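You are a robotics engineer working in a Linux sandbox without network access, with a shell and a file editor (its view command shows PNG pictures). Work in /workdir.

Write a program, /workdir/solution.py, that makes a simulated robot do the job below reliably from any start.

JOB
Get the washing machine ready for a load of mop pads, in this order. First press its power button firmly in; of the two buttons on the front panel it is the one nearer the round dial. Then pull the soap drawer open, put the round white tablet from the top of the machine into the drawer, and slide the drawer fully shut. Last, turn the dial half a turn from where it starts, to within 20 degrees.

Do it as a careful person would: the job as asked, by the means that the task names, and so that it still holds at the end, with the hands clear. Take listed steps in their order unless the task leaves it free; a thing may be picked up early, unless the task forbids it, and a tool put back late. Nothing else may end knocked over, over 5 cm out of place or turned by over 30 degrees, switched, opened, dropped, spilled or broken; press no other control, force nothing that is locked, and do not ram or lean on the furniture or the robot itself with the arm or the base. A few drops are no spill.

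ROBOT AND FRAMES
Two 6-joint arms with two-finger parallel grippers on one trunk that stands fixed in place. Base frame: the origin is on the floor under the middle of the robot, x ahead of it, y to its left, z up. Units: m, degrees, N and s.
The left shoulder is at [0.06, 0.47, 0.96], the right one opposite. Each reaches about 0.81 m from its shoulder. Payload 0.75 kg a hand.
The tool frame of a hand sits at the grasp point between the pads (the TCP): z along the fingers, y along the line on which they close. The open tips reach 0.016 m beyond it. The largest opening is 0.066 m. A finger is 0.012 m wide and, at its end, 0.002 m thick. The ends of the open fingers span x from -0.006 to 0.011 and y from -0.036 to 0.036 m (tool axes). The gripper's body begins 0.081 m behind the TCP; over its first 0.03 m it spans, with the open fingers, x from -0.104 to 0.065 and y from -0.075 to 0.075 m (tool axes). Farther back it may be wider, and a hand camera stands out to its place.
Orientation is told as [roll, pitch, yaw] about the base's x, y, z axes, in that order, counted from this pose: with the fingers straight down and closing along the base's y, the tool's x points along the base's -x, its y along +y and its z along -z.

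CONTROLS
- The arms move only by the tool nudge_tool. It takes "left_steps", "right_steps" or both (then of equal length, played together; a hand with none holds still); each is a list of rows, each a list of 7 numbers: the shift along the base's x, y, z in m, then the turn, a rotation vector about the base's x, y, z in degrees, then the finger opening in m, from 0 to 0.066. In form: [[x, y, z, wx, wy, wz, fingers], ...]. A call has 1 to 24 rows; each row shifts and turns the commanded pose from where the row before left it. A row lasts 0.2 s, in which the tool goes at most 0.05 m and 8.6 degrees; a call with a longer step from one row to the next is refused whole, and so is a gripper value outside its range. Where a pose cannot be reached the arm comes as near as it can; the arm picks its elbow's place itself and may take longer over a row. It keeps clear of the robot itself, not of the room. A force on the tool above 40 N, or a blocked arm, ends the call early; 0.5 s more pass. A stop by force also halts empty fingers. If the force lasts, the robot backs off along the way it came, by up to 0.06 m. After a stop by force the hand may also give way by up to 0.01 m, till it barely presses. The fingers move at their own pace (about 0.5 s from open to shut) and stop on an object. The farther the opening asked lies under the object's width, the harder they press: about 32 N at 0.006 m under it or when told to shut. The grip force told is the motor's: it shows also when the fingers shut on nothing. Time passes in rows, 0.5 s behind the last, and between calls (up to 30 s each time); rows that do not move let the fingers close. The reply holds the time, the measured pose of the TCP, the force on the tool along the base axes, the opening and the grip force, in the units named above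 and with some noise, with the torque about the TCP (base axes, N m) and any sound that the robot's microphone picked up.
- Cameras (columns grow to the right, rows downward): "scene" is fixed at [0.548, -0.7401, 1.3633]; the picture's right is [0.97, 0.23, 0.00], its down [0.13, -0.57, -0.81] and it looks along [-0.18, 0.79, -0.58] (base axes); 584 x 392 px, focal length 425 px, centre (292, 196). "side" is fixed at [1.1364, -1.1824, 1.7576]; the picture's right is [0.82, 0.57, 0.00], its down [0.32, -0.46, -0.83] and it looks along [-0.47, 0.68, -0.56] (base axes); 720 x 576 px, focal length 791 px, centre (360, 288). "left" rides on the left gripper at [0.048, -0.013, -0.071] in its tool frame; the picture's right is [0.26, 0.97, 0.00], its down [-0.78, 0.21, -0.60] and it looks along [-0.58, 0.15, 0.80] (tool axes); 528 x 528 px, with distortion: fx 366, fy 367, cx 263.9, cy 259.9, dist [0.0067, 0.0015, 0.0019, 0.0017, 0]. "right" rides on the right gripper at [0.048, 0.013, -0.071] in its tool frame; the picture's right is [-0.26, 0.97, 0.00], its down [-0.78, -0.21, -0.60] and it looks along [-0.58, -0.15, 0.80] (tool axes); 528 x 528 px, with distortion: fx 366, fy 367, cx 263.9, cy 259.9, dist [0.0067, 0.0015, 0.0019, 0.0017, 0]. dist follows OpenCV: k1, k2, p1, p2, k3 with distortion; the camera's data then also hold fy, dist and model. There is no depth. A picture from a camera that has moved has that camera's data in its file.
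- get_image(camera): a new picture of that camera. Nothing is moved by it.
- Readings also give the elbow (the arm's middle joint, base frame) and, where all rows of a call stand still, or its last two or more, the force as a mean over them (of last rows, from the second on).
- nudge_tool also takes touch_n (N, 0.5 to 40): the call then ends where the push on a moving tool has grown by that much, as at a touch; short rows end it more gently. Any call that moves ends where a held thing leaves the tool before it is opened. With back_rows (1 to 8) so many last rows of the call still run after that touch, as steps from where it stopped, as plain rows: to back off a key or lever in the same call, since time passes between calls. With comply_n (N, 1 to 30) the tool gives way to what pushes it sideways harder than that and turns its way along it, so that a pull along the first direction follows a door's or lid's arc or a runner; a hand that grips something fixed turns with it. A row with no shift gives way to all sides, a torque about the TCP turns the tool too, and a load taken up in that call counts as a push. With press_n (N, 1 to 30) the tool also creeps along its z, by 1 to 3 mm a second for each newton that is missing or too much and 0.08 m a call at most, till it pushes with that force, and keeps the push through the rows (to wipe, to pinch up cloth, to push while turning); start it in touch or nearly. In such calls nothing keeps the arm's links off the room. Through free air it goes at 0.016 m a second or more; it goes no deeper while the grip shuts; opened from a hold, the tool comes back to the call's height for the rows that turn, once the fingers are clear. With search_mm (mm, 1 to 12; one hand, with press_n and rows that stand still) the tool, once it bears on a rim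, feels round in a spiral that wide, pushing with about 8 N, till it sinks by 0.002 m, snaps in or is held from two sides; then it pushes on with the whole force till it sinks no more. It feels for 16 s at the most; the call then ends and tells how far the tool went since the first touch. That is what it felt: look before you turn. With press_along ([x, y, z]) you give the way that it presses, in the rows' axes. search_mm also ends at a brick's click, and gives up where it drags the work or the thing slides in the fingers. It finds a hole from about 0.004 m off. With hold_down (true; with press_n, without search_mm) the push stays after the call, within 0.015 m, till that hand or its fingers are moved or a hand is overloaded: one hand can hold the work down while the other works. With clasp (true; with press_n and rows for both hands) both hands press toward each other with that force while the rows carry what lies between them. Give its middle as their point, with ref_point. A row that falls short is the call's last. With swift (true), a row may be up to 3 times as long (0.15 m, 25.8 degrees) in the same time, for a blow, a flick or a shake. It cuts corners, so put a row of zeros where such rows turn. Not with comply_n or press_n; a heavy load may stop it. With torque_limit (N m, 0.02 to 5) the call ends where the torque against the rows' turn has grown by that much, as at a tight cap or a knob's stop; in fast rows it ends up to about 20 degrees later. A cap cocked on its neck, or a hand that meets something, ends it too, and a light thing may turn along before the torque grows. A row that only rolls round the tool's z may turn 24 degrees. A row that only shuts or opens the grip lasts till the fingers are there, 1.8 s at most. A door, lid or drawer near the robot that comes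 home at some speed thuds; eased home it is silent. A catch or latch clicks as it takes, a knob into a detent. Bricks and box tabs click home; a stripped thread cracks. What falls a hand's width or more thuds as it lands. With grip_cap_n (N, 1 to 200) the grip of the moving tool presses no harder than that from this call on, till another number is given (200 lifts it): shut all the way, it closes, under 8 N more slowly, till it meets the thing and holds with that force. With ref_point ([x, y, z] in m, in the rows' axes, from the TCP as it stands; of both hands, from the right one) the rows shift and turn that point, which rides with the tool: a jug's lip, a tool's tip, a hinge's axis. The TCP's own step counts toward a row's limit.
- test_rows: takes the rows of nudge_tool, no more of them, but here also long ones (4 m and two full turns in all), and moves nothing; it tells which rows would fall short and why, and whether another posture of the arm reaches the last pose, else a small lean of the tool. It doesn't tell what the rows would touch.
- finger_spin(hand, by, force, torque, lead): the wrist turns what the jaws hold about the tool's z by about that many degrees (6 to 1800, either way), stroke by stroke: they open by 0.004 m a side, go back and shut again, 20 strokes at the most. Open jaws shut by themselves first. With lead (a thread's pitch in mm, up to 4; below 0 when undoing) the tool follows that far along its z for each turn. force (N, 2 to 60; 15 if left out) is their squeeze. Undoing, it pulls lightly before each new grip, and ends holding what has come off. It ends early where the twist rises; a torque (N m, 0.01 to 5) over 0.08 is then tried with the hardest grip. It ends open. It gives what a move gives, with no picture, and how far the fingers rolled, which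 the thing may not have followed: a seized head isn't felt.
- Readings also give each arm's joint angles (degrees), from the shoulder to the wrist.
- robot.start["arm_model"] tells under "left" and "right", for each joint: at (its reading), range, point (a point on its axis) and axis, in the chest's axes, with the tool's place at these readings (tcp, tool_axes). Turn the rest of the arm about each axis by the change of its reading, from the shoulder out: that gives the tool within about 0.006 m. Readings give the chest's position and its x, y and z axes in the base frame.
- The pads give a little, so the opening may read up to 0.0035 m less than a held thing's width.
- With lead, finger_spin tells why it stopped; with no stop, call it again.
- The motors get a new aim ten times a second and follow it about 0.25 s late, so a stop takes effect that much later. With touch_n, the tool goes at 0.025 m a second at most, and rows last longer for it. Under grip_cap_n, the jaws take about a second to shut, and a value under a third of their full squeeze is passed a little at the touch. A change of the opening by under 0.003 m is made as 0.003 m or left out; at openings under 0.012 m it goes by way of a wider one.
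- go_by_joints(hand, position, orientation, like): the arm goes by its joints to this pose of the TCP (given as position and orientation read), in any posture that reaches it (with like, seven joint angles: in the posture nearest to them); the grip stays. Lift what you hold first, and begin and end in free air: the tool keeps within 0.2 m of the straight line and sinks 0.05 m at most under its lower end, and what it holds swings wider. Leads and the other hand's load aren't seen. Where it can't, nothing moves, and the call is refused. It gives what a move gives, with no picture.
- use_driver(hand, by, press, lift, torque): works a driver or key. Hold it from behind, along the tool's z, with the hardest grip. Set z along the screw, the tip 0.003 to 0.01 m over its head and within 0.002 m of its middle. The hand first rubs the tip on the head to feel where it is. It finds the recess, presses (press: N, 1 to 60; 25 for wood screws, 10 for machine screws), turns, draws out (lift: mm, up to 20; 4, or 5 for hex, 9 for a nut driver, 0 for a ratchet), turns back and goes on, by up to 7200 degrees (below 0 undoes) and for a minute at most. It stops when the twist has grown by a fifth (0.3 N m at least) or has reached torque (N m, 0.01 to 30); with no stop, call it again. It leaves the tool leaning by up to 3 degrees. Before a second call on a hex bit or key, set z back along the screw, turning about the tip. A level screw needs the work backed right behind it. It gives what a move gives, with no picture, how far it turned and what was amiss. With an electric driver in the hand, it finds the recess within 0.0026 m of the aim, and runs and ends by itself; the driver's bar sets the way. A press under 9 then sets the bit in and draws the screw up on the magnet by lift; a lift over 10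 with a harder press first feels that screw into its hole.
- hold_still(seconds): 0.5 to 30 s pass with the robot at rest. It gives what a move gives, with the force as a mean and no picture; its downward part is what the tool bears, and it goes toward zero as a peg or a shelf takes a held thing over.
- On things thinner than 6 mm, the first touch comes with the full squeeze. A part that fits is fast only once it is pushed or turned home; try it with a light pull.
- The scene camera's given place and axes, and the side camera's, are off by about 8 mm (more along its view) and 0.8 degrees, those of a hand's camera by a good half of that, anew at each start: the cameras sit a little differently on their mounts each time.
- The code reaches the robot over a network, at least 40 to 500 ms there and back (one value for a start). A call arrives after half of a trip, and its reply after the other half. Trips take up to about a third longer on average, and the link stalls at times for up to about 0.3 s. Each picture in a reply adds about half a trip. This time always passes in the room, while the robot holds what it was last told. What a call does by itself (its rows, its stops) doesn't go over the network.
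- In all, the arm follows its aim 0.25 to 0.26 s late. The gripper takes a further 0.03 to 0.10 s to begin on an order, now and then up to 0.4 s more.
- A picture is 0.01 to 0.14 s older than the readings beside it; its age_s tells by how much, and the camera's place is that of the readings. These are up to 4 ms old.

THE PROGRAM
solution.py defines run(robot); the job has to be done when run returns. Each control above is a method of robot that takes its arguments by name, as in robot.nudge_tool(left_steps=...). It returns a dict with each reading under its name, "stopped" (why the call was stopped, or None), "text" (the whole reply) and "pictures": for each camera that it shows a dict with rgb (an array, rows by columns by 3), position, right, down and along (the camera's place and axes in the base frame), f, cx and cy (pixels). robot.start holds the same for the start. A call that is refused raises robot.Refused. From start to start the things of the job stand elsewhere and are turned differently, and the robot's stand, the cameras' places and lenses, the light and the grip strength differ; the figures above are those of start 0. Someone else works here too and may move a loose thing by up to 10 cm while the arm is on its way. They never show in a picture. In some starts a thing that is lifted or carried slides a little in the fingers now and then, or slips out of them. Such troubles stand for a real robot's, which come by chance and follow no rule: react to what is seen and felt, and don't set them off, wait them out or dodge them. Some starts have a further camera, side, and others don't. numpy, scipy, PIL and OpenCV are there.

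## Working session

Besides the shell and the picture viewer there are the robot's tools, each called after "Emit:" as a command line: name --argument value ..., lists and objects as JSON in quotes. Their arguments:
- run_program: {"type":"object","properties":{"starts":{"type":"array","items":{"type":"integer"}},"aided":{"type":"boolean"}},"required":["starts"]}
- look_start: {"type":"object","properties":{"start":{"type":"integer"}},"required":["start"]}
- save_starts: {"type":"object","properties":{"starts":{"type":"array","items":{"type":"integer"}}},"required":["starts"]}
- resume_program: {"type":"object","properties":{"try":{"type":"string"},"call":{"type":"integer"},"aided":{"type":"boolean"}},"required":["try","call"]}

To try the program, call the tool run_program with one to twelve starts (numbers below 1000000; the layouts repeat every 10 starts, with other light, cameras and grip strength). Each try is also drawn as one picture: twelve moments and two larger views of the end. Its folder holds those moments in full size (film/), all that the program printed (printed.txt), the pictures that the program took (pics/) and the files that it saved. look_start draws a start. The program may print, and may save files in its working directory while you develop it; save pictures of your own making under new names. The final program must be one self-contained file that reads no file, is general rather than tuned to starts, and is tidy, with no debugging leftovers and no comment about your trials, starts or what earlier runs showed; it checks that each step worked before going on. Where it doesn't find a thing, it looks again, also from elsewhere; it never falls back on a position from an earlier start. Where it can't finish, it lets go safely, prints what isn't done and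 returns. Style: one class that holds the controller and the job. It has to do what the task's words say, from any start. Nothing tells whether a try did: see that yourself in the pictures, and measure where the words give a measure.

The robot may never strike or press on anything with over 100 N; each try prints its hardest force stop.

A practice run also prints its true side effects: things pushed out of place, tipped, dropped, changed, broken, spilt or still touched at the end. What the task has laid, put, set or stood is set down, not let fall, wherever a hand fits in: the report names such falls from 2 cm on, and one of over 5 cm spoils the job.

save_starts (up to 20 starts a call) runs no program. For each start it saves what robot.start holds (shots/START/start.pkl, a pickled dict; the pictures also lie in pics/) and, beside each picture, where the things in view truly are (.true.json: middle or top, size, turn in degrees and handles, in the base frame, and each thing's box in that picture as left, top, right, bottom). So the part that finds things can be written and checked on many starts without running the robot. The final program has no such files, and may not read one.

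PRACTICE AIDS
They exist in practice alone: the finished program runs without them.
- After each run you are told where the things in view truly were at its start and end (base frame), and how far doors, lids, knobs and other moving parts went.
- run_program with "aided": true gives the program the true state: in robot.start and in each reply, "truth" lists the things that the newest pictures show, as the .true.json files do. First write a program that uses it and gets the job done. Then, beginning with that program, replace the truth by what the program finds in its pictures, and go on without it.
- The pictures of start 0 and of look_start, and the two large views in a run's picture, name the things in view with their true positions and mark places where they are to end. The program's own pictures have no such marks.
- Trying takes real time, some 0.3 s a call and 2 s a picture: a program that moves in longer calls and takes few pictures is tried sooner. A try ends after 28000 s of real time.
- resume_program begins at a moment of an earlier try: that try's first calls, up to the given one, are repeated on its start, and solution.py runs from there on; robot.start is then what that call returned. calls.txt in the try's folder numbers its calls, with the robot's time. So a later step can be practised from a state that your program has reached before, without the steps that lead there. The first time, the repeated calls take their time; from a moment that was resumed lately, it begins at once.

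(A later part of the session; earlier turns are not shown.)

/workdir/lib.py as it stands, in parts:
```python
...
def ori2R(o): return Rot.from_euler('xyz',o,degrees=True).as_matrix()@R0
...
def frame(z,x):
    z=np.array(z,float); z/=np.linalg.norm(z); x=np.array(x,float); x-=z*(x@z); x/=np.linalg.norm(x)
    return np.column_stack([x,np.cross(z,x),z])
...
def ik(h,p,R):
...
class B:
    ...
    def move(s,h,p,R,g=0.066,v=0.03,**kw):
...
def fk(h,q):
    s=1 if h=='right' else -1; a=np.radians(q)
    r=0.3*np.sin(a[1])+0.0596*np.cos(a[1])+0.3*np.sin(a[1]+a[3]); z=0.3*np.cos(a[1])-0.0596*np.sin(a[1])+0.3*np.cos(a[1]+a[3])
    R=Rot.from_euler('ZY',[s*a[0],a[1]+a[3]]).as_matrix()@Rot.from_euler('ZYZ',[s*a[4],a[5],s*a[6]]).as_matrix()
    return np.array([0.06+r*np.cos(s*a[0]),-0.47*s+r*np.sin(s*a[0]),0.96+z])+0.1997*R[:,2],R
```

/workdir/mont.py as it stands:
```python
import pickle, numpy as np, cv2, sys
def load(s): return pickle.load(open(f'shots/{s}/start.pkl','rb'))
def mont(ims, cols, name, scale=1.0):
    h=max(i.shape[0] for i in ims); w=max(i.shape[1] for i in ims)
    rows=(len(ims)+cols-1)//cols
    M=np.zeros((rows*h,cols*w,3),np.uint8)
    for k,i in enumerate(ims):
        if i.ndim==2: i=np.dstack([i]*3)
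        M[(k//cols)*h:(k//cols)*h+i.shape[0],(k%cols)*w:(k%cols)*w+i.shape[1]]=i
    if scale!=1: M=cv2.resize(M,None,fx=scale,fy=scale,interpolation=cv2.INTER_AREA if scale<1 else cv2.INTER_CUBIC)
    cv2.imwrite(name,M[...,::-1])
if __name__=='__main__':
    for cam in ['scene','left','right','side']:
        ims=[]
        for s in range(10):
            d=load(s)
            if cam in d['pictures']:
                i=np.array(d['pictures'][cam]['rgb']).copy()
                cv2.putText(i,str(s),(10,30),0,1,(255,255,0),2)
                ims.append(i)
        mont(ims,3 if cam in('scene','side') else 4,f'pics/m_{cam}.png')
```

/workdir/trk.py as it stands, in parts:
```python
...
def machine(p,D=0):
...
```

View /workdir/pics/m.png

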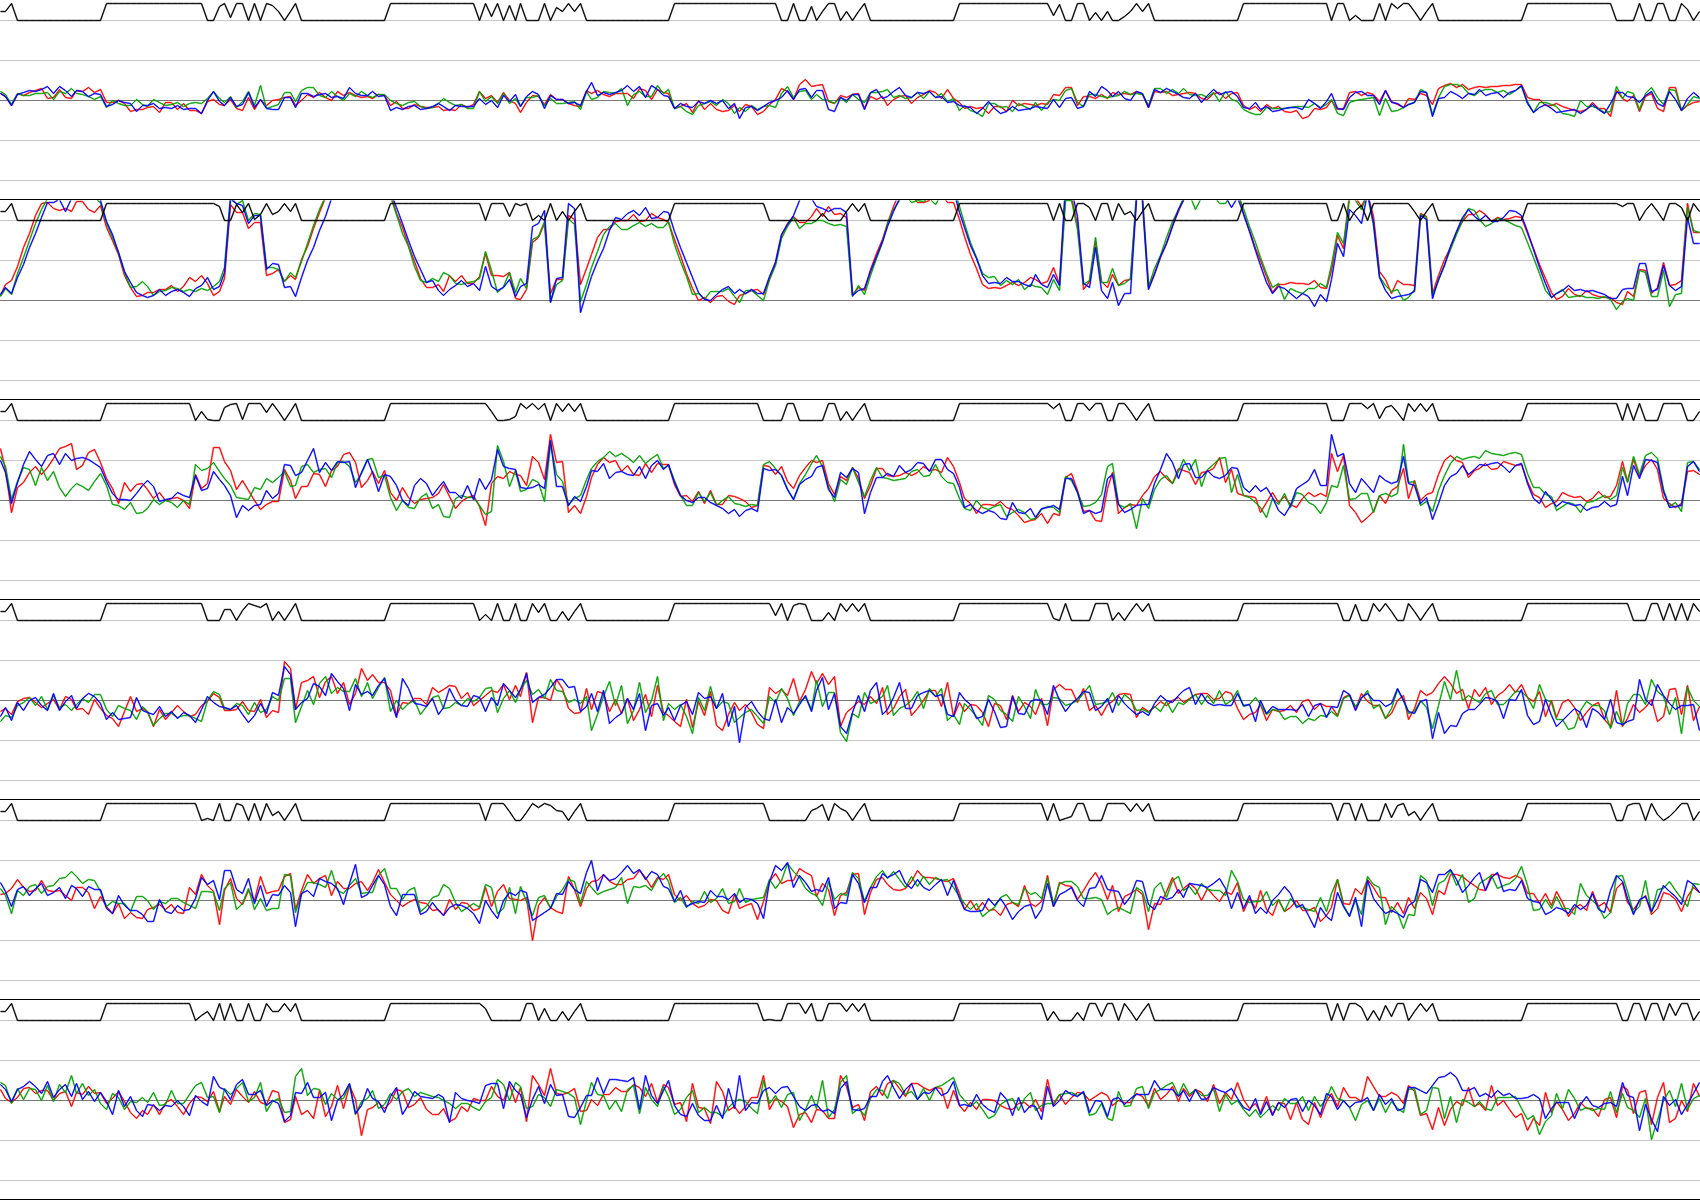

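```bash
cd /workdir && cat > fr2.py <<'EOF'
from lib import *
import pickle
rows=[]
for s in (1,4,16):
    L=pickle.load(open(f'runs/007_start{s}/log.pkl','rb'))
    qm=[ik(l[0],np.array(l[4][l[0]+'_position']),ori2R(l[4][l[0]+'_orientation']))[int(l[3][5]<0)] for l in L]
    for i in range(1,len(L)):
        if L[i][2]=='m': rows.append((s,L[i][0],L[i][1],L[i][3],qm[i],qm[i]-qm[i-1],L[i][3]-L[i-1][3]))
        if L[i][2]=='h': print('hold',(qm[i]-qm[i-1]).round(2),end=' ') if s==1 else 0
print()
for h,k in [('right',i) for i in range(4)]+[('left',0),('left',1)]:
    R=[r for r in rows if r[1]==h and r[2]==k]; q=np.mean([r[4] for r in R],0); p,_=fk(h,q); s=1 if h=='right' else -1
    a=np.radians(q); re=0.3*np.sin(a[1])+0.0596*np.cos(a[1]); rw=re+0.3*np.sin(a[1]+a[3]); rt=(p[0]-0.06)*np.cos(a[0])+s*(p[1]+0.47*s)*np.sin(a[0])
    print(h,k,'re %.3f rw %.3f rt %.3f'%(re,rw,rt))
    for sg in (1,-1):
        out=[]
        for j in (0,1,3,4,5,6):
            e=[r[4][j]-r[3][j] for r in R if sg*r[5][j]>0.25 and sg*r[6][j]>0.25]; out.append('%5.2f±%.2f'%(np.mean(e),np.std(e)))
        print('   ',sg,*out)
    for s in (1,4,16):
        print('      ',s,np.mean([r[4][1]-r[3][1] for r in R if r[0]==s and -r[5][1]>0.25 and -r[6][1]>0.25]).round(2),end='')
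    print()
EOF
python fr2.py
```

```text
hold [-0.07  0.26  0.   -0.52  0.07  0.01 -0.21] hold [ 0.02  0.08  0.    0.02 -0.05  0.05 -0.05] hold [ 0.02  0.14  0.   -0.27 -0.18  0.07  0.08] hold [-0.    0.01  0.    0.02 -0.2  -0.05 -0.02] hold [-0.04 -0.08  0.    0.17 -0.14 -0.33  0.11] hold [-0.04 -0.1   0.   -0.11  0.34  0.08 -0.27] hold [ 0.01  0.2   0.   -0.27  0.13  0.03  0.09] hold [-0.02  0.03  0.    0.08 -0.03  0.08  0.02] hold [-0.07 -0.08  0.    0.25  0.24 -0.12 -0.07] hold [-0.01 -0.01  0.    0.46  0.28 -0.28 -0.16] hold [-0.06 -0.07  0.    0.14 -0.12 -0.15  0.05] hold [ 0.01 -0.01  0.   -0.09  0.35 -0.12 -0.33] 
right 0 re 0.174 rw 0.473 rt 0.531
    1 -0.14±0.08  0.26±0.12  0.05±0.21 -0.32±0.14 -0.14±0.20 -0.06±0.16
    -1  0.16±0.09  2.46±0.16  0.80±0.33 -0.08±0.15  0.29±0.18  0.18±0.16
       1 2.29       4 2.6       16 2.48
right 1 re 0.266 rw 0.561 rt 0.686
    1 -0.15±0.07  0.37±0.19  0.17±0.31  0.02±0.21 -0.11±0.28  0.02±0.21
    -1  0.11±0.07  2.98±0.14  0.79±0.35  0.26±0.23  0.25±0.20  0.03±0.30
       1 2.99       4 2.94       16 3.02
right 2 re 0.140 rw 0.349 rt 0.517
    1 -0.14±0.09  0.14±0.15 -0.04±0.15 -0.16±0.29  0.00±0.15 -0.09±0.30
    -1  0.17±0.10  2.04±0.21  0.84±0.16 -0.19±0.33  0.46±0.19  0.08±0.28
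       1 2.03       4 1.87       16 2.26
right 3 re 0.285 rw 0.394 rt 0.572
    1 -0.17±0.09  0.37±0.14 -0.24±0.16 -0.11±0.21 -0.06±0.20 -0.12±0.18
    -1  0.11±0.10  2.58±0.11  0.65±0.13 -0.06±0.23  0.42±0.17  0.21±0.18
       1 2.55       4 2.52       16 2.67
left 0 re 0.166 rw 0.466 rt 0.521
    1 -0.20±0.09  0.27±0.13  0.09±0.25 -0.24±0.14 -0.17±0.26 -0.09±0.17
    -1  0.13±0.09  2.59±0.14  0.70±0.31  0.02±0.15  0.23±0.22  0.12±0.16
       1 2.66       4 2.54       16 2.54
left 1 re 0.101 rw 0.351 rt 0.526
    1 -0.19±0.11  0.15±0.11 -0.03±0.16 -0.18±0.31 -0.09±0.22 -0.16±0.31
    -1  0.23±0.11  2.06±0.14  0.93±0.15 -0.07±0.26  0.41±0.20  0.01±0.29
       1 2.11       4 1.99       16 2.06
```

```bash
cd /workdir && cat > crops.py <<'EOF'
import json,glob,cv2,numpy as np
from mont import mont
ims=[]
for s in range(20):
    for f in sorted(glob.glob(f'shots/{s}/pics/*.true.json')):
        for t in json.load(open(f))['things']:
            if t['name']=='laundry tablet':
                im=cv2.imread(f.replace('.true.json','.png'))[...,::-1]; l,tp,r,b=t['box']; c=((l+r)/2,(tp+b)/2); k=max(r-l,b-tp)*1.0
                A=np.array([[k/70,0,c[0]-k],[0,k/70,c[1]-k]]); o=cv2.warpAffine(im,A,(140,140),flags=cv2.INTER_CUBIC|cv2.WARP_INVERSE_MAP)
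                cv2.putText(o,f"{s} {f.split('_')[-1][:-10]} {int(k)}",(2,12),0,0.4,(255,0,0),1); ims.append(o)
mont(ims,11,'pics/m.png'); print(len(ims))
EOF
python crops.py
```

```text
Traceback (most recent call last):
  File "/workdir/crops.py", line 8, in <module>
    im=cv2.imread(f.replace('.true.json','.png'))[...,::-1]; l,tp,r,b=t['box']; c=((l+r)/2,(tp+b)/2); k=max(r-l,b-tp)*1.0
                                                                      ~^^^^^^^
KeyError: 'box'
```

View /workdir/pics/m.png

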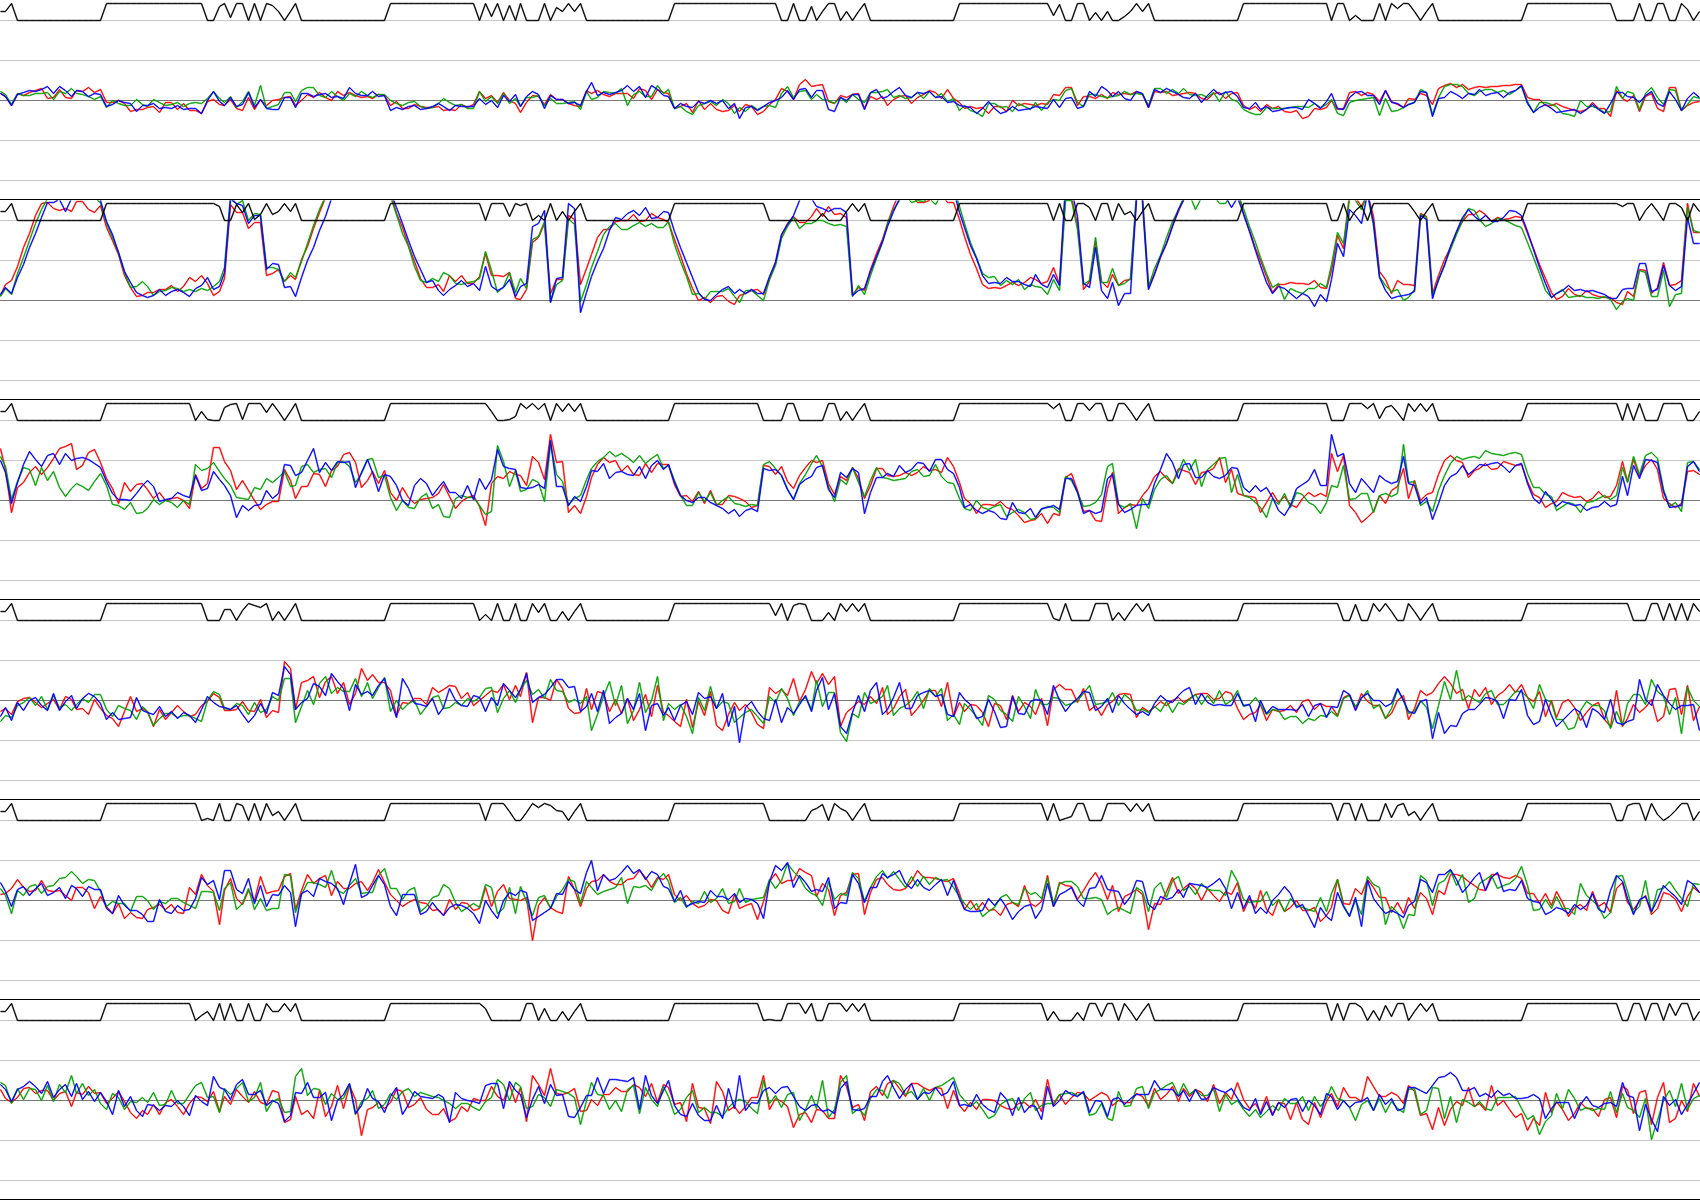

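```bash
cd /workdir && sed -i "s/if t\['name'\]=='laundry tablet':/if t['name']=='laundry tablet' and 'box' in t:/" crops.py && python crops.py
```

```text
62
```

View /workdir/pics/m.png

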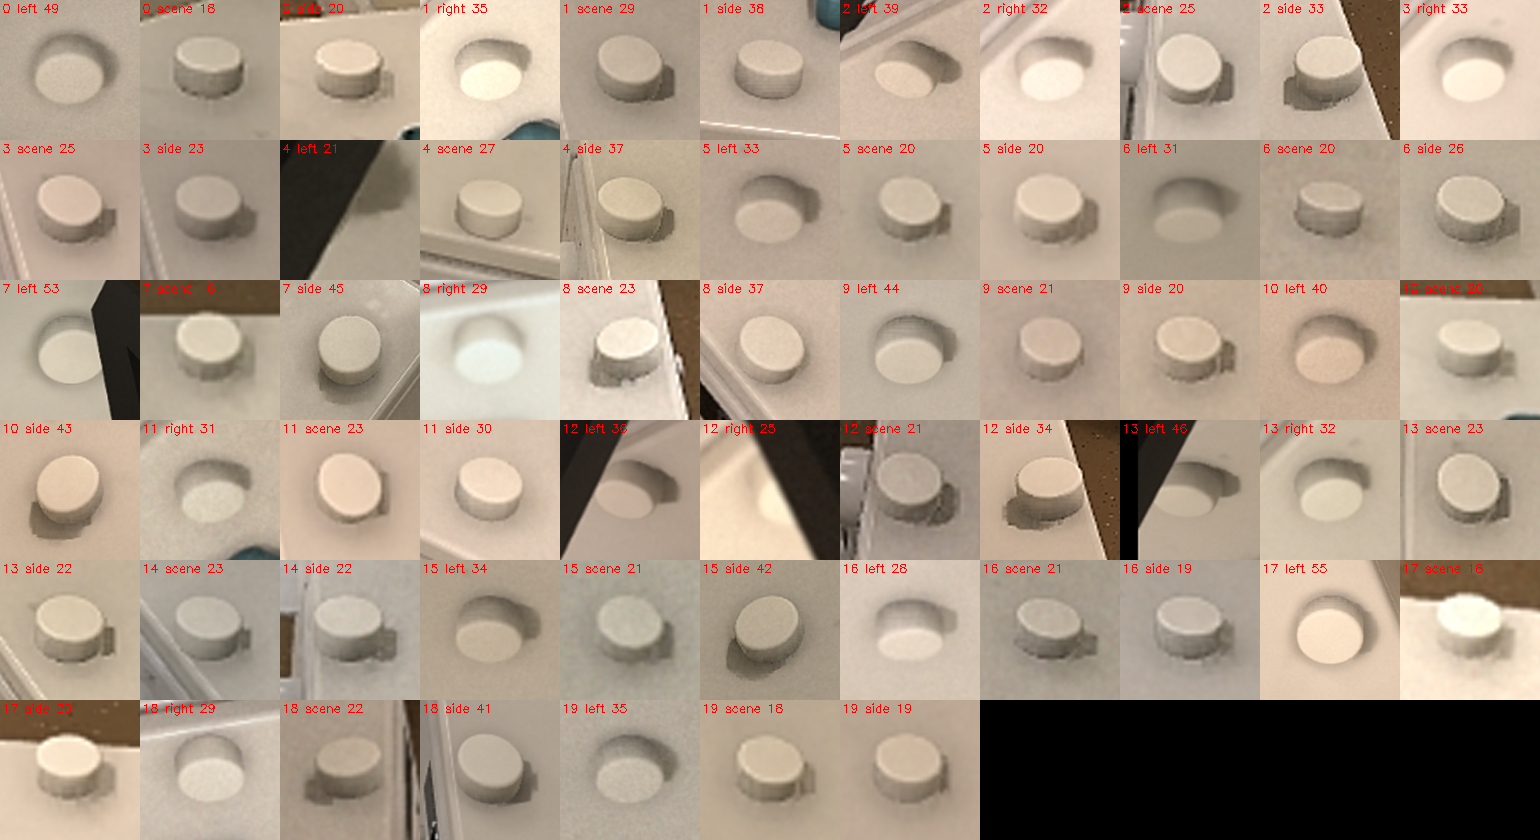

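```bash
mkdir -p /workdir/src && cd /workdir/src && cat > a_head.py <<'EOF'
"""Ready a washing machine: power on, tablet into the soap drawer, dial half a turn.

The arms' readings are only roughly true, so each hand finds its own place by fitting the
machine's edges to its camera's pictures just before it touches anything.

Poses are 4x4 matrices. Unless said otherwise they are in the machine's frame: the origin is on
the floor under the dial, x runs to the right along the front panel, y into the machine, z up.
Lengths are in metres and angles in degrees.
"""
from itertools import product
from math import acos, atan2, cos, hypot, radians, sin
from types import SimpleNamespace as Bag

import cv2
import numpy as np
from scipy.spatial.transform import Rotation

X, Y, Z = np.eye(3)
HANDS = ("right", "left")

# The arms and grippers.
JOINT_LOW = np.array([-175, -104, 2, -175, -105, -175])
JOINT_HIGH = np.array([175, 70, 178, 175, 126, 175])
LINK, ELBOW_OFFSET, HAND_LENGTH = 0.3, 0.0596, 0.1997
PARKED = np.array([0.0, -15, 95, 0, 90, 0])
FINGERS_DOWN = np.diag([-1.0, 1, -1])
OPEN = 0.066
TIP = np.array([0.003, 0, 0.016])
BODY_BALLS = np.array([(0, y, -0.087, 0.018) for y in np.linspace(-0.06, 0.06, 7)]
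                      + [(0.05, y, -0.085, 0.018) for y in (-0.015, 0.015)]
                      + [(-0.08, 0, -0.113, 0.033), (-0.04, 0, -0.12, 0.025)]
                      + [(0, 0, z, 0.038) for z in (-0.125, -0.16, -0.2)])

# The machine and the tablet.
HALF_WIDTH, DEPTH, LID = 0.3, 0.552, 0.85
BUTTON = np.array([0.155, -0.005, 0.76])
DIAL = np.array([0, -0.021, 0.776])
DIAL_WIDTH, DIAL_RANGE = 0.0515, 315
HANDLE_Z, HANDLE_HEIGHT = 0.751, 0.022
TUB_X, TUB_FLOOR = -0.225, 0.741
TABLET_RADIUS, TABLET_HEIGHT = 0.02, 0.02

DIRECTIONS = 16


def spin(vector):
    """Rotation matrix of a rotation vector."""
    return cv2.Rodrigues(np.radians(np.asarray(vector, float)))[0]


def spin_of(matrix):
    """Rotation vector of a rotation matrix."""
    return Rotation.from_matrix(matrix[:3, :3]).as_rotvec(degrees=True)


def pose(rotation=np.eye(3), place=(0, 0, 0)):
    result = np.eye(4)
    result[:3, :3], result[:3, 3] = rotation, place
    return result


def shifted(start, shift):
    return pose(place=shift) @ start


def backed(start, distance):
    """The pose drawn back along its own z."""
    return start @ pose(place=-distance * Z)


def offset(start, change):
    """The pose turned in place by change[:3] and shifted by change[3:]."""
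    return pose(spin(change[:3]) @ start[:3, :3], start[:3, 3] + change[3:])


def difference(start, end):
    """The change for which offset(start, change) is end."""
    return np.r_[spin_of(end[:3, :3] @ start[:3, :3].T), end[:3, 3] - start[:3, 3]]


def line(start, end, step, turn):
    """Poses on the straight way from start (left out) to end."""
    change = difference(start, end)
    count = int(max(np.linalg.norm(change[:3]) / turn, np.linalg.norm(change[3:]) / step)) + 1
    return [offset(start, change * k / count) for k in range(1, count + 1)]


def carried(frame, points):
    return points @ frame[:3, :3].T + frame[:3, 3]


def attitude(yaw, pitch, roll):
    """Tool axes. With all zero the fingers point into the machine, the camera under them."""
    return spin(yaw * Z) @ spin(-pitch * X) @ np.column_stack([-Z, -X, Y]) @ spin(roll * Z)


class WasherJob:
    """The robot's controller and the job."""

    def __init__(self, robot):
        self.robot = robot
        self.reading = robot.start
        self.random = np.random.default_rng(0)
        self.chest = np.array(robot.start["chest position"])
        self.machine = np.eye(4)
        self.drawer = 0.0
        self.tablet = None
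        self.tray = None
        self.arms = {hand: Bag(aim=self.joints(hand), bias=np.zeros(6), opening=OPEN, holds=False,
                               error=np.zeros(9), doubt=np.diag(ARM_ERROR ** 2), mount=None)
                     for hand in HANDS}

EOF
cat > b_kin.py <<'EOF'
    # ---- Kinematics ----

    def joints(self, hand):
        return np.delete(np.array(self.reading[hand + "_joint angles"], float), 2)

    def width(self, hand):
        return self.reading[hand + "_gripper_width"]

    def shoulder(self, hand):
        return self.chest + [0.06, -0.47 if hand == "right" else 0.47, 0]

    def read_pose(self, hand):
        """The tool's pose in the base frame, as the motors tell it."""
        turn = Rotation.from_euler("xyz", self.reading[hand + "_orientation"], degrees=True)
        return pose(turn.as_matrix() @ FINGERS_DOWN, self.reading[hand + "_position"])

    def links(self, hand, q):
        """Elbow, wrist and tool pose in the base frame."""
        side = 1 if hand == "right" else -1
        base = spin(side * q[0] * Z)
        upper, lower = base @ spin(q[1] * Y), base @ spin((q[1] + q[2]) * Y)
        elbow = self.shoulder(hand) + upper @ [ELBOW_OFFSET, 0, LINK]
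        wrist = elbow + LINK * lower[:, 2]
        tool = lower @ spin(side * q[3] * Z) @ spin(q[4] * Y) @ spin(side * q[5] * Z)
        return elbow, wrist, pose(tool, wrist + HAND_LENGTH * tool[:, 2])

    def forward(self, hand, q):
        return self.links(hand, q)[2]

    def solve(self, hand, goal, bend):
        """Readings that put the tool at goal, the wrist bent to the given side; None if too far."""
        side, error = 1 if hand == "right" else -1, self.arms[hand].error
        tool = self.machine @ goal
        x, y, z = tool[:3, 3] - HAND_LENGTH * tool[:3, 2] - self.shoulder(hand) - error[6:]
        upper, kink = hypot(LINK, ELBOW_OFFSET), atan2(ELBOW_OFFSET, LINK)
        stretch = (x * x + y * y + z * z - upper ** 2 - LINK ** 2) / (2 * upper * LINK)
        if abs(stretch) >= 1:
            return None
        fold = acos(stretch)
        lean = atan2(hypot(x, y), z) - atan2(LINK * sin(fold), upper + LINK * stretch) - kink
        heading, lean, fold = np.degrees([atan2(y, x), lean, fold + kink])
        rest = (spin(heading * Z) @ spin((lean + fold) * Y)).T @ tool[:3, :3]
        wrist = np.degrees([side * atan2(bend * rest[1, 2], bend * rest[0, 2]),
                            bend * acos(np.clip(rest[2, 2], -1, 1)),
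                            side * atan2(bend * rest[2, 1], -bend * rest[2, 0])])
        return np.r_[side * heading, lean, fold, wrist] - error[:6]

    def true_pose(self, hand, read=None, error=None):
        """Where the tool is believed to be: its read pose with the arm's error put right."""
        q = self.joints(hand)
        read = self.read_pose(hand) if read is None else read
        error = self.arms[hand].error if error is None else error
        change = self.forward(hand, q + error[:6]) @ np.linalg.inv(self.forward(hand, q))
        return np.linalg.inv(self.machine) @ shifted(change @ read, error[6:])

    # ---- Planning ----

    def obstacles(self):
        """Boxes round the machine's parts and the things on it, as (middles, half sizes)."""
        out = self.drawer
        boxes = [(-HALF_WIDTH, 0, 0, HALF_WIDTH, DEPTH, LID),
                 (-0.24, -0.07, 0.2, 0.24, 0, 0.677),                   # door
                 (-0.027, -0.024, 0.749, 0.027, 0, 0.803),              # dial
                 (-0.298, -out, 0.728, -0.079, 0.02 - out, 0.826),      # drawer's front
                 (-0.24, -0.027 - out, 0.74, -0.13, -out, 0.762),       # its handle
                 (-0.27, -out, 0.735, -0.09, 0.02, 0.806),              # its tub
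                 (-2, DEPTH + 0.05, 0, 2, 2, 2.5)]                      # wall
        if self.tray is not None:
            boxes.append((*self.tray[0], LID, *self.tray[1], LID + 0.026))
        if self.tablet is not None:
            boxes.append((*(self.tablet[:2] - 0.02), LID, *(self.tablet[:2] + 0.02), LID + 0.02))
        boxes = np.array(boxes)
        return (boxes[:, :3] + boxes[:, 3:]) / 2, (boxes[:, 3:] - boxes[:, :3]) / 2

    def balls(self, hand, q, fingers=True):
        """Middles (base frame) and radii of balls that cover the forearm and the hand."""
        arm = self.arms[hand]
        elbow, wrist, tool = self.links(hand, q + arm.error[:6])
        balls = [BODY_BALLS]
        if fingers:
            balls += [[(0.003, side * (arm.opening / 2 + y), z, radius)] for side in (-1, 1)
                      for y, z, radius in ((0, 0.01, 0.007), (0.008, -0.015, 0.012), (0.015, -0.05, 0.022))]
        if fingers and arm.holds:
            balls.append([(0.003, 0, 0.005, TABLET_RADIUS)])
        balls = np.vstack(balls)
        places = np.vstack([carried(tool, balls[:, :3]), np.linspace(wrist, elbow, 8)])
        return places + arm.error[6:], np.r_[balls[:, 3], np.full(8, 0.038)]

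    def surroundings(self, hand, other_parked=False):
        """What an arm has to keep clear of."""
        other = self.other(hand)
        places, radii = self.balls(other, PARKED if other_parked else self.joints(other))
        posts = np.array([self.shoulder(hand), self.shoulder(other)]
                         + [self.chest + [-0.1, 0, z] for z in np.arange(-0.1, 0.8, 0.07)])
        return Bag(boxes=self.obstacles(), frame=np.linalg.inv(self.machine),
                   places=np.vstack([places, posts]), radii=np.r_[radii + 0.02, np.full(len(posts), 0.07)])

    def clearance(self, hand, q, world, fingers=True):
        places, radii = self.balls(hand, q, fingers)

        def to_boxes(points, middles, halves):
            outside = np.abs(points[:, None] - middles) - halves
            return (np.linalg.norm(np.maximum(outside, 0), axis=2) + np.minimum(outside.max(2), 0)).min(1)

        beam = to_boxes(places, self.chest + [[0, 0, -0.16]], np.array([[0.172, 0.61, 0.035]]))
        robot = (np.linalg.norm(places[:, None] - world.places, axis=2) - world.radii).min(1)
        things = to_boxes(carried(world.frame, places), *world.boxes)
        return (np.minimum(np.minimum(beam, robot), things) - radii).min()

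    @staticmethod
    def other(hand):
        return "left" if hand == "right" else "right"

    def ease(self, hand, path, bend):
        """How well the joints suit a path of poses, from 0 (at a limit) to 1, and their angles."""
        angles = []
        for goal in path:
            angles.append(self.solve(hand, goal, bend))
            if angles[-1] is None:
                return -1, None
        q = np.array(angles)
        if np.abs(np.diff(q, axis=0)).max(initial=0) > 100:
            return -1, None
        room = np.minimum(q - JOINT_LOW, JOINT_HIGH - q).min(0) / [20, 5, 10, 14, 12, 14]
        return min(1, room.min(), (q[:, 2].min() - 20) / 22, (np.abs(q[:, 4]).min() - 6) / 14), q

    def choose(self, options, what, other_parked=True):
        """The best of the options (hand, path, cost) by reach, clearance and cost."""
        worlds = {hand: self.surroundings(hand, other_parked) for hand in HANDS}
        best = None
        for option in sorted(options, key=lambda option: option.cost):
            if best and best.worth >= 1 - option.cost:
                break
            for bend in (1, -1):
                ease, q = self.ease(option.hand, option.path, bend)
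                if ease > 0.15 and not (best and best.worth >= ease - option.cost):
                    room = min(self.clearance(option.hand, at, worlds[option.hand], False) for at in q)
                    ease = min(ease, room / 0.018)
                    if ease > 0.15 and not (best and best.worth >= ease - option.cost):
                        best = Bag(**vars(option), bend=bend, q=q, ease=ease, worth=ease - option.cost)
        if best is None:
            raise RuntimeError(f"no arm can reach {what}")
        return best

    def route(self, hand, goal):
        """Joint angles to pass through on a free way to goal, which is the last of them."""
        start, world = self.joints(hand), self.surroundings(hand)
        ends = [(end, self.clearance(hand, end, world)) for end in (start, goal)]

        def free(a, b):
            for q in np.linspace(a, b, int(np.abs((b - a) * [3, 3, 2, 1, 1, 0.6]).max() / 6) + 2):
                needed = min(room - 0.004 + 0.0006 * np.abs(q - end).max() for end, room in ends)
                if self.clearance(hand, q, world) < min(0.05, needed):
                    return False
            return True

        if free(start, goal):
            return [goal]
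        for spread in np.linspace(0.2, 1.5, 150):
            lift = np.array([0, -30, 0, 0, 0, 0]) + self.random.normal(size=(2, 6)) * [20, 12, 20, 25, 25, 20]
            shares = np.sort(self.random.random(2))[:, None]
            vias = np.clip(start + shares * (goal - start) + spread * lift, JOINT_LOW + 6, JOINT_HIGH - 6)
            vias[:, 2] = np.maximum(vias[:, 2], 35)
            for way in ([start, vias[0], goal], [start, *vias, goal]):
                if all(free(a, b) for a, b in zip(way, way[1:])):
                    return way[1:]
        raise RuntimeError(f"no free way for the {hand} arm")

    # ---- Motion ----

    def take(self, reply):
        """Keep a reply's readings. The more an arm has moved, the less its error is known."""
        before = {hand: self.joints(hand) for hand in HANDS}
        self.reading = reply
        for hand, arm in self.arms.items():
            travel = min(np.abs(self.joints(hand) - before[hand]).max() / 90, 1)
            arm.doubt = arm.doubt + np.diag(travel * ARM_DRIFT ** 2)

    def travel(self, hand, goal):
        """Go through free air to these joint angles."""
        arm, start = self.arms[hand], self.joints(hand)
        for via in self.route(hand, goal):
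            for q in np.linspace(start, via, int(np.abs(via - start).max() / 45) + 2)[1:]:
                if abs(q[4]) < 5 and (q != goal).any():
                    continue
                tool = self.forward(hand, q)
                angles = Rotation.from_matrix(tool[:3, :3] @ FINGERS_DOWN).as_euler("xyz", degrees=True)
                self.take(self.robot.go_by_joints(hand=hand, position=tool[:3, 3].tolist(),
                                                  orientation=angles.tolist(), like=np.insert(q, 2, 0).tolist()))
                arm.aim, arm.bias = q, np.zeros(6)
                if self.reading["stopped"]:
                    arm.aim = self.joints(hand)
                    return False
            start = via
        return True

    def park(self, hand):
        if np.abs(self.joints(hand) - PARKED).max() > 5:
            self.travel(hand, PARKED)

    def lag(self, hand, q):
        """How far each joint rests beyond its aim after a rising and after a falling move."""
        elbow = LINK * sin(radians(q[1])) + ELBOW_OFFSET * cos(radians(q[1]))
        wrist = elbow + LINK * sin(radians(q[1] + q[2]))
        rising = np.array([-0.16, 1.3 * elbow, 0, -0.14, -0.1, -0.08])
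        falling = np.array([0.15, 0.8 + 1.9 * elbow + 2.9 * wrist, 0.78, 0, 0.34, 0.1])
        return rising + self.arms[hand].bias, falling + self.arms[hand].bias

    def send(self, hand, aims, **options):
        """Run rows through these aims (joint angles). False if the call was cut short."""
        arm, rows = self.arms[hand], []
        last = self.forward(hand, arm.aim)
        for aim in aims:
            for tool in line(last, self.forward(hand, aim), 0.04, 8):
                change, last = difference(last, tool), tool
                rows.append([*change[3:].tolist(), *change[:3].tolist(), arm.opening])
        arm.aim = aims[-1]
        for first in range(0, len(rows), 24):
            self.take(self.robot.nudge_tool(**{hand + "_steps": rows[first:first + 24]}, **options))
            if self.reading["stopped"] or "out of reach" in self.reading["text"]:
                arm.aim = self.joints(hand)
                return False
        return True

    def glide(self, hand, *goals, step=0.015, free=True):
        """Move in straight lines through the goals, aiming past each joint's friction."""
        arm, q, here = self.arms[hand], self.joints(hand), self.true_pose(hand)
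        bend, aim, aims = np.sign(q[4]), arm.aim, []
        driven = np.zeros(6, bool)
        for goal in goals:
            for tool in line(here, goal, step, 5):
                wanted = self.solve(hand, tool, bend)
                if wanted is None or np.abs(wanted - q).max() > 45:
                    return False
                rising, falling = self.lag(hand, wanted)
                moves = np.abs(wanted - q) > 0.1
                lag = np.where(wanted > q, rising, falling)
                if not aims:
                    aims.append(np.where(moves, q - lag, aim))
                aim = np.where(moves, wanted - lag, np.clip(aim, q - falling, q - rising))
                q, driven = np.where(moves, wanted, q), driven | moves
                aims.append(aim)
            here = goal
        done = self.send(hand, aims)
        if done and free:
            arm.bias = np.clip(arm.bias + 0.5 * driven * (self.joints(hand) - q), -1.5, 1.5)
        return done

    def settle(self, hand, goal, within=0.002):
        """Glide to a pose and correct what is left over."""
        for _ in range(4):
            if not self.glide(hand, goal):
                return False
            if np.linalg.norm(difference(self.true_pose(hand), goal)[3:]) < within:
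                break
        return True

    def grip(self, hand, opening):
        """Set the fingers; returns the width they come to."""
        self.arms[hand].opening = opening
        self.send(hand, [self.arms[hand].aim] * 2)
        return self.width(hand)

    def push_on(self, hand, direction):
        """The force with which the tool pushes in a direction, friction included."""
        return -np.dot(self.reading[hand + "_contact_force"], self.machine[:3, :3] @ direction)

EOF
```

```text
(no output)
```

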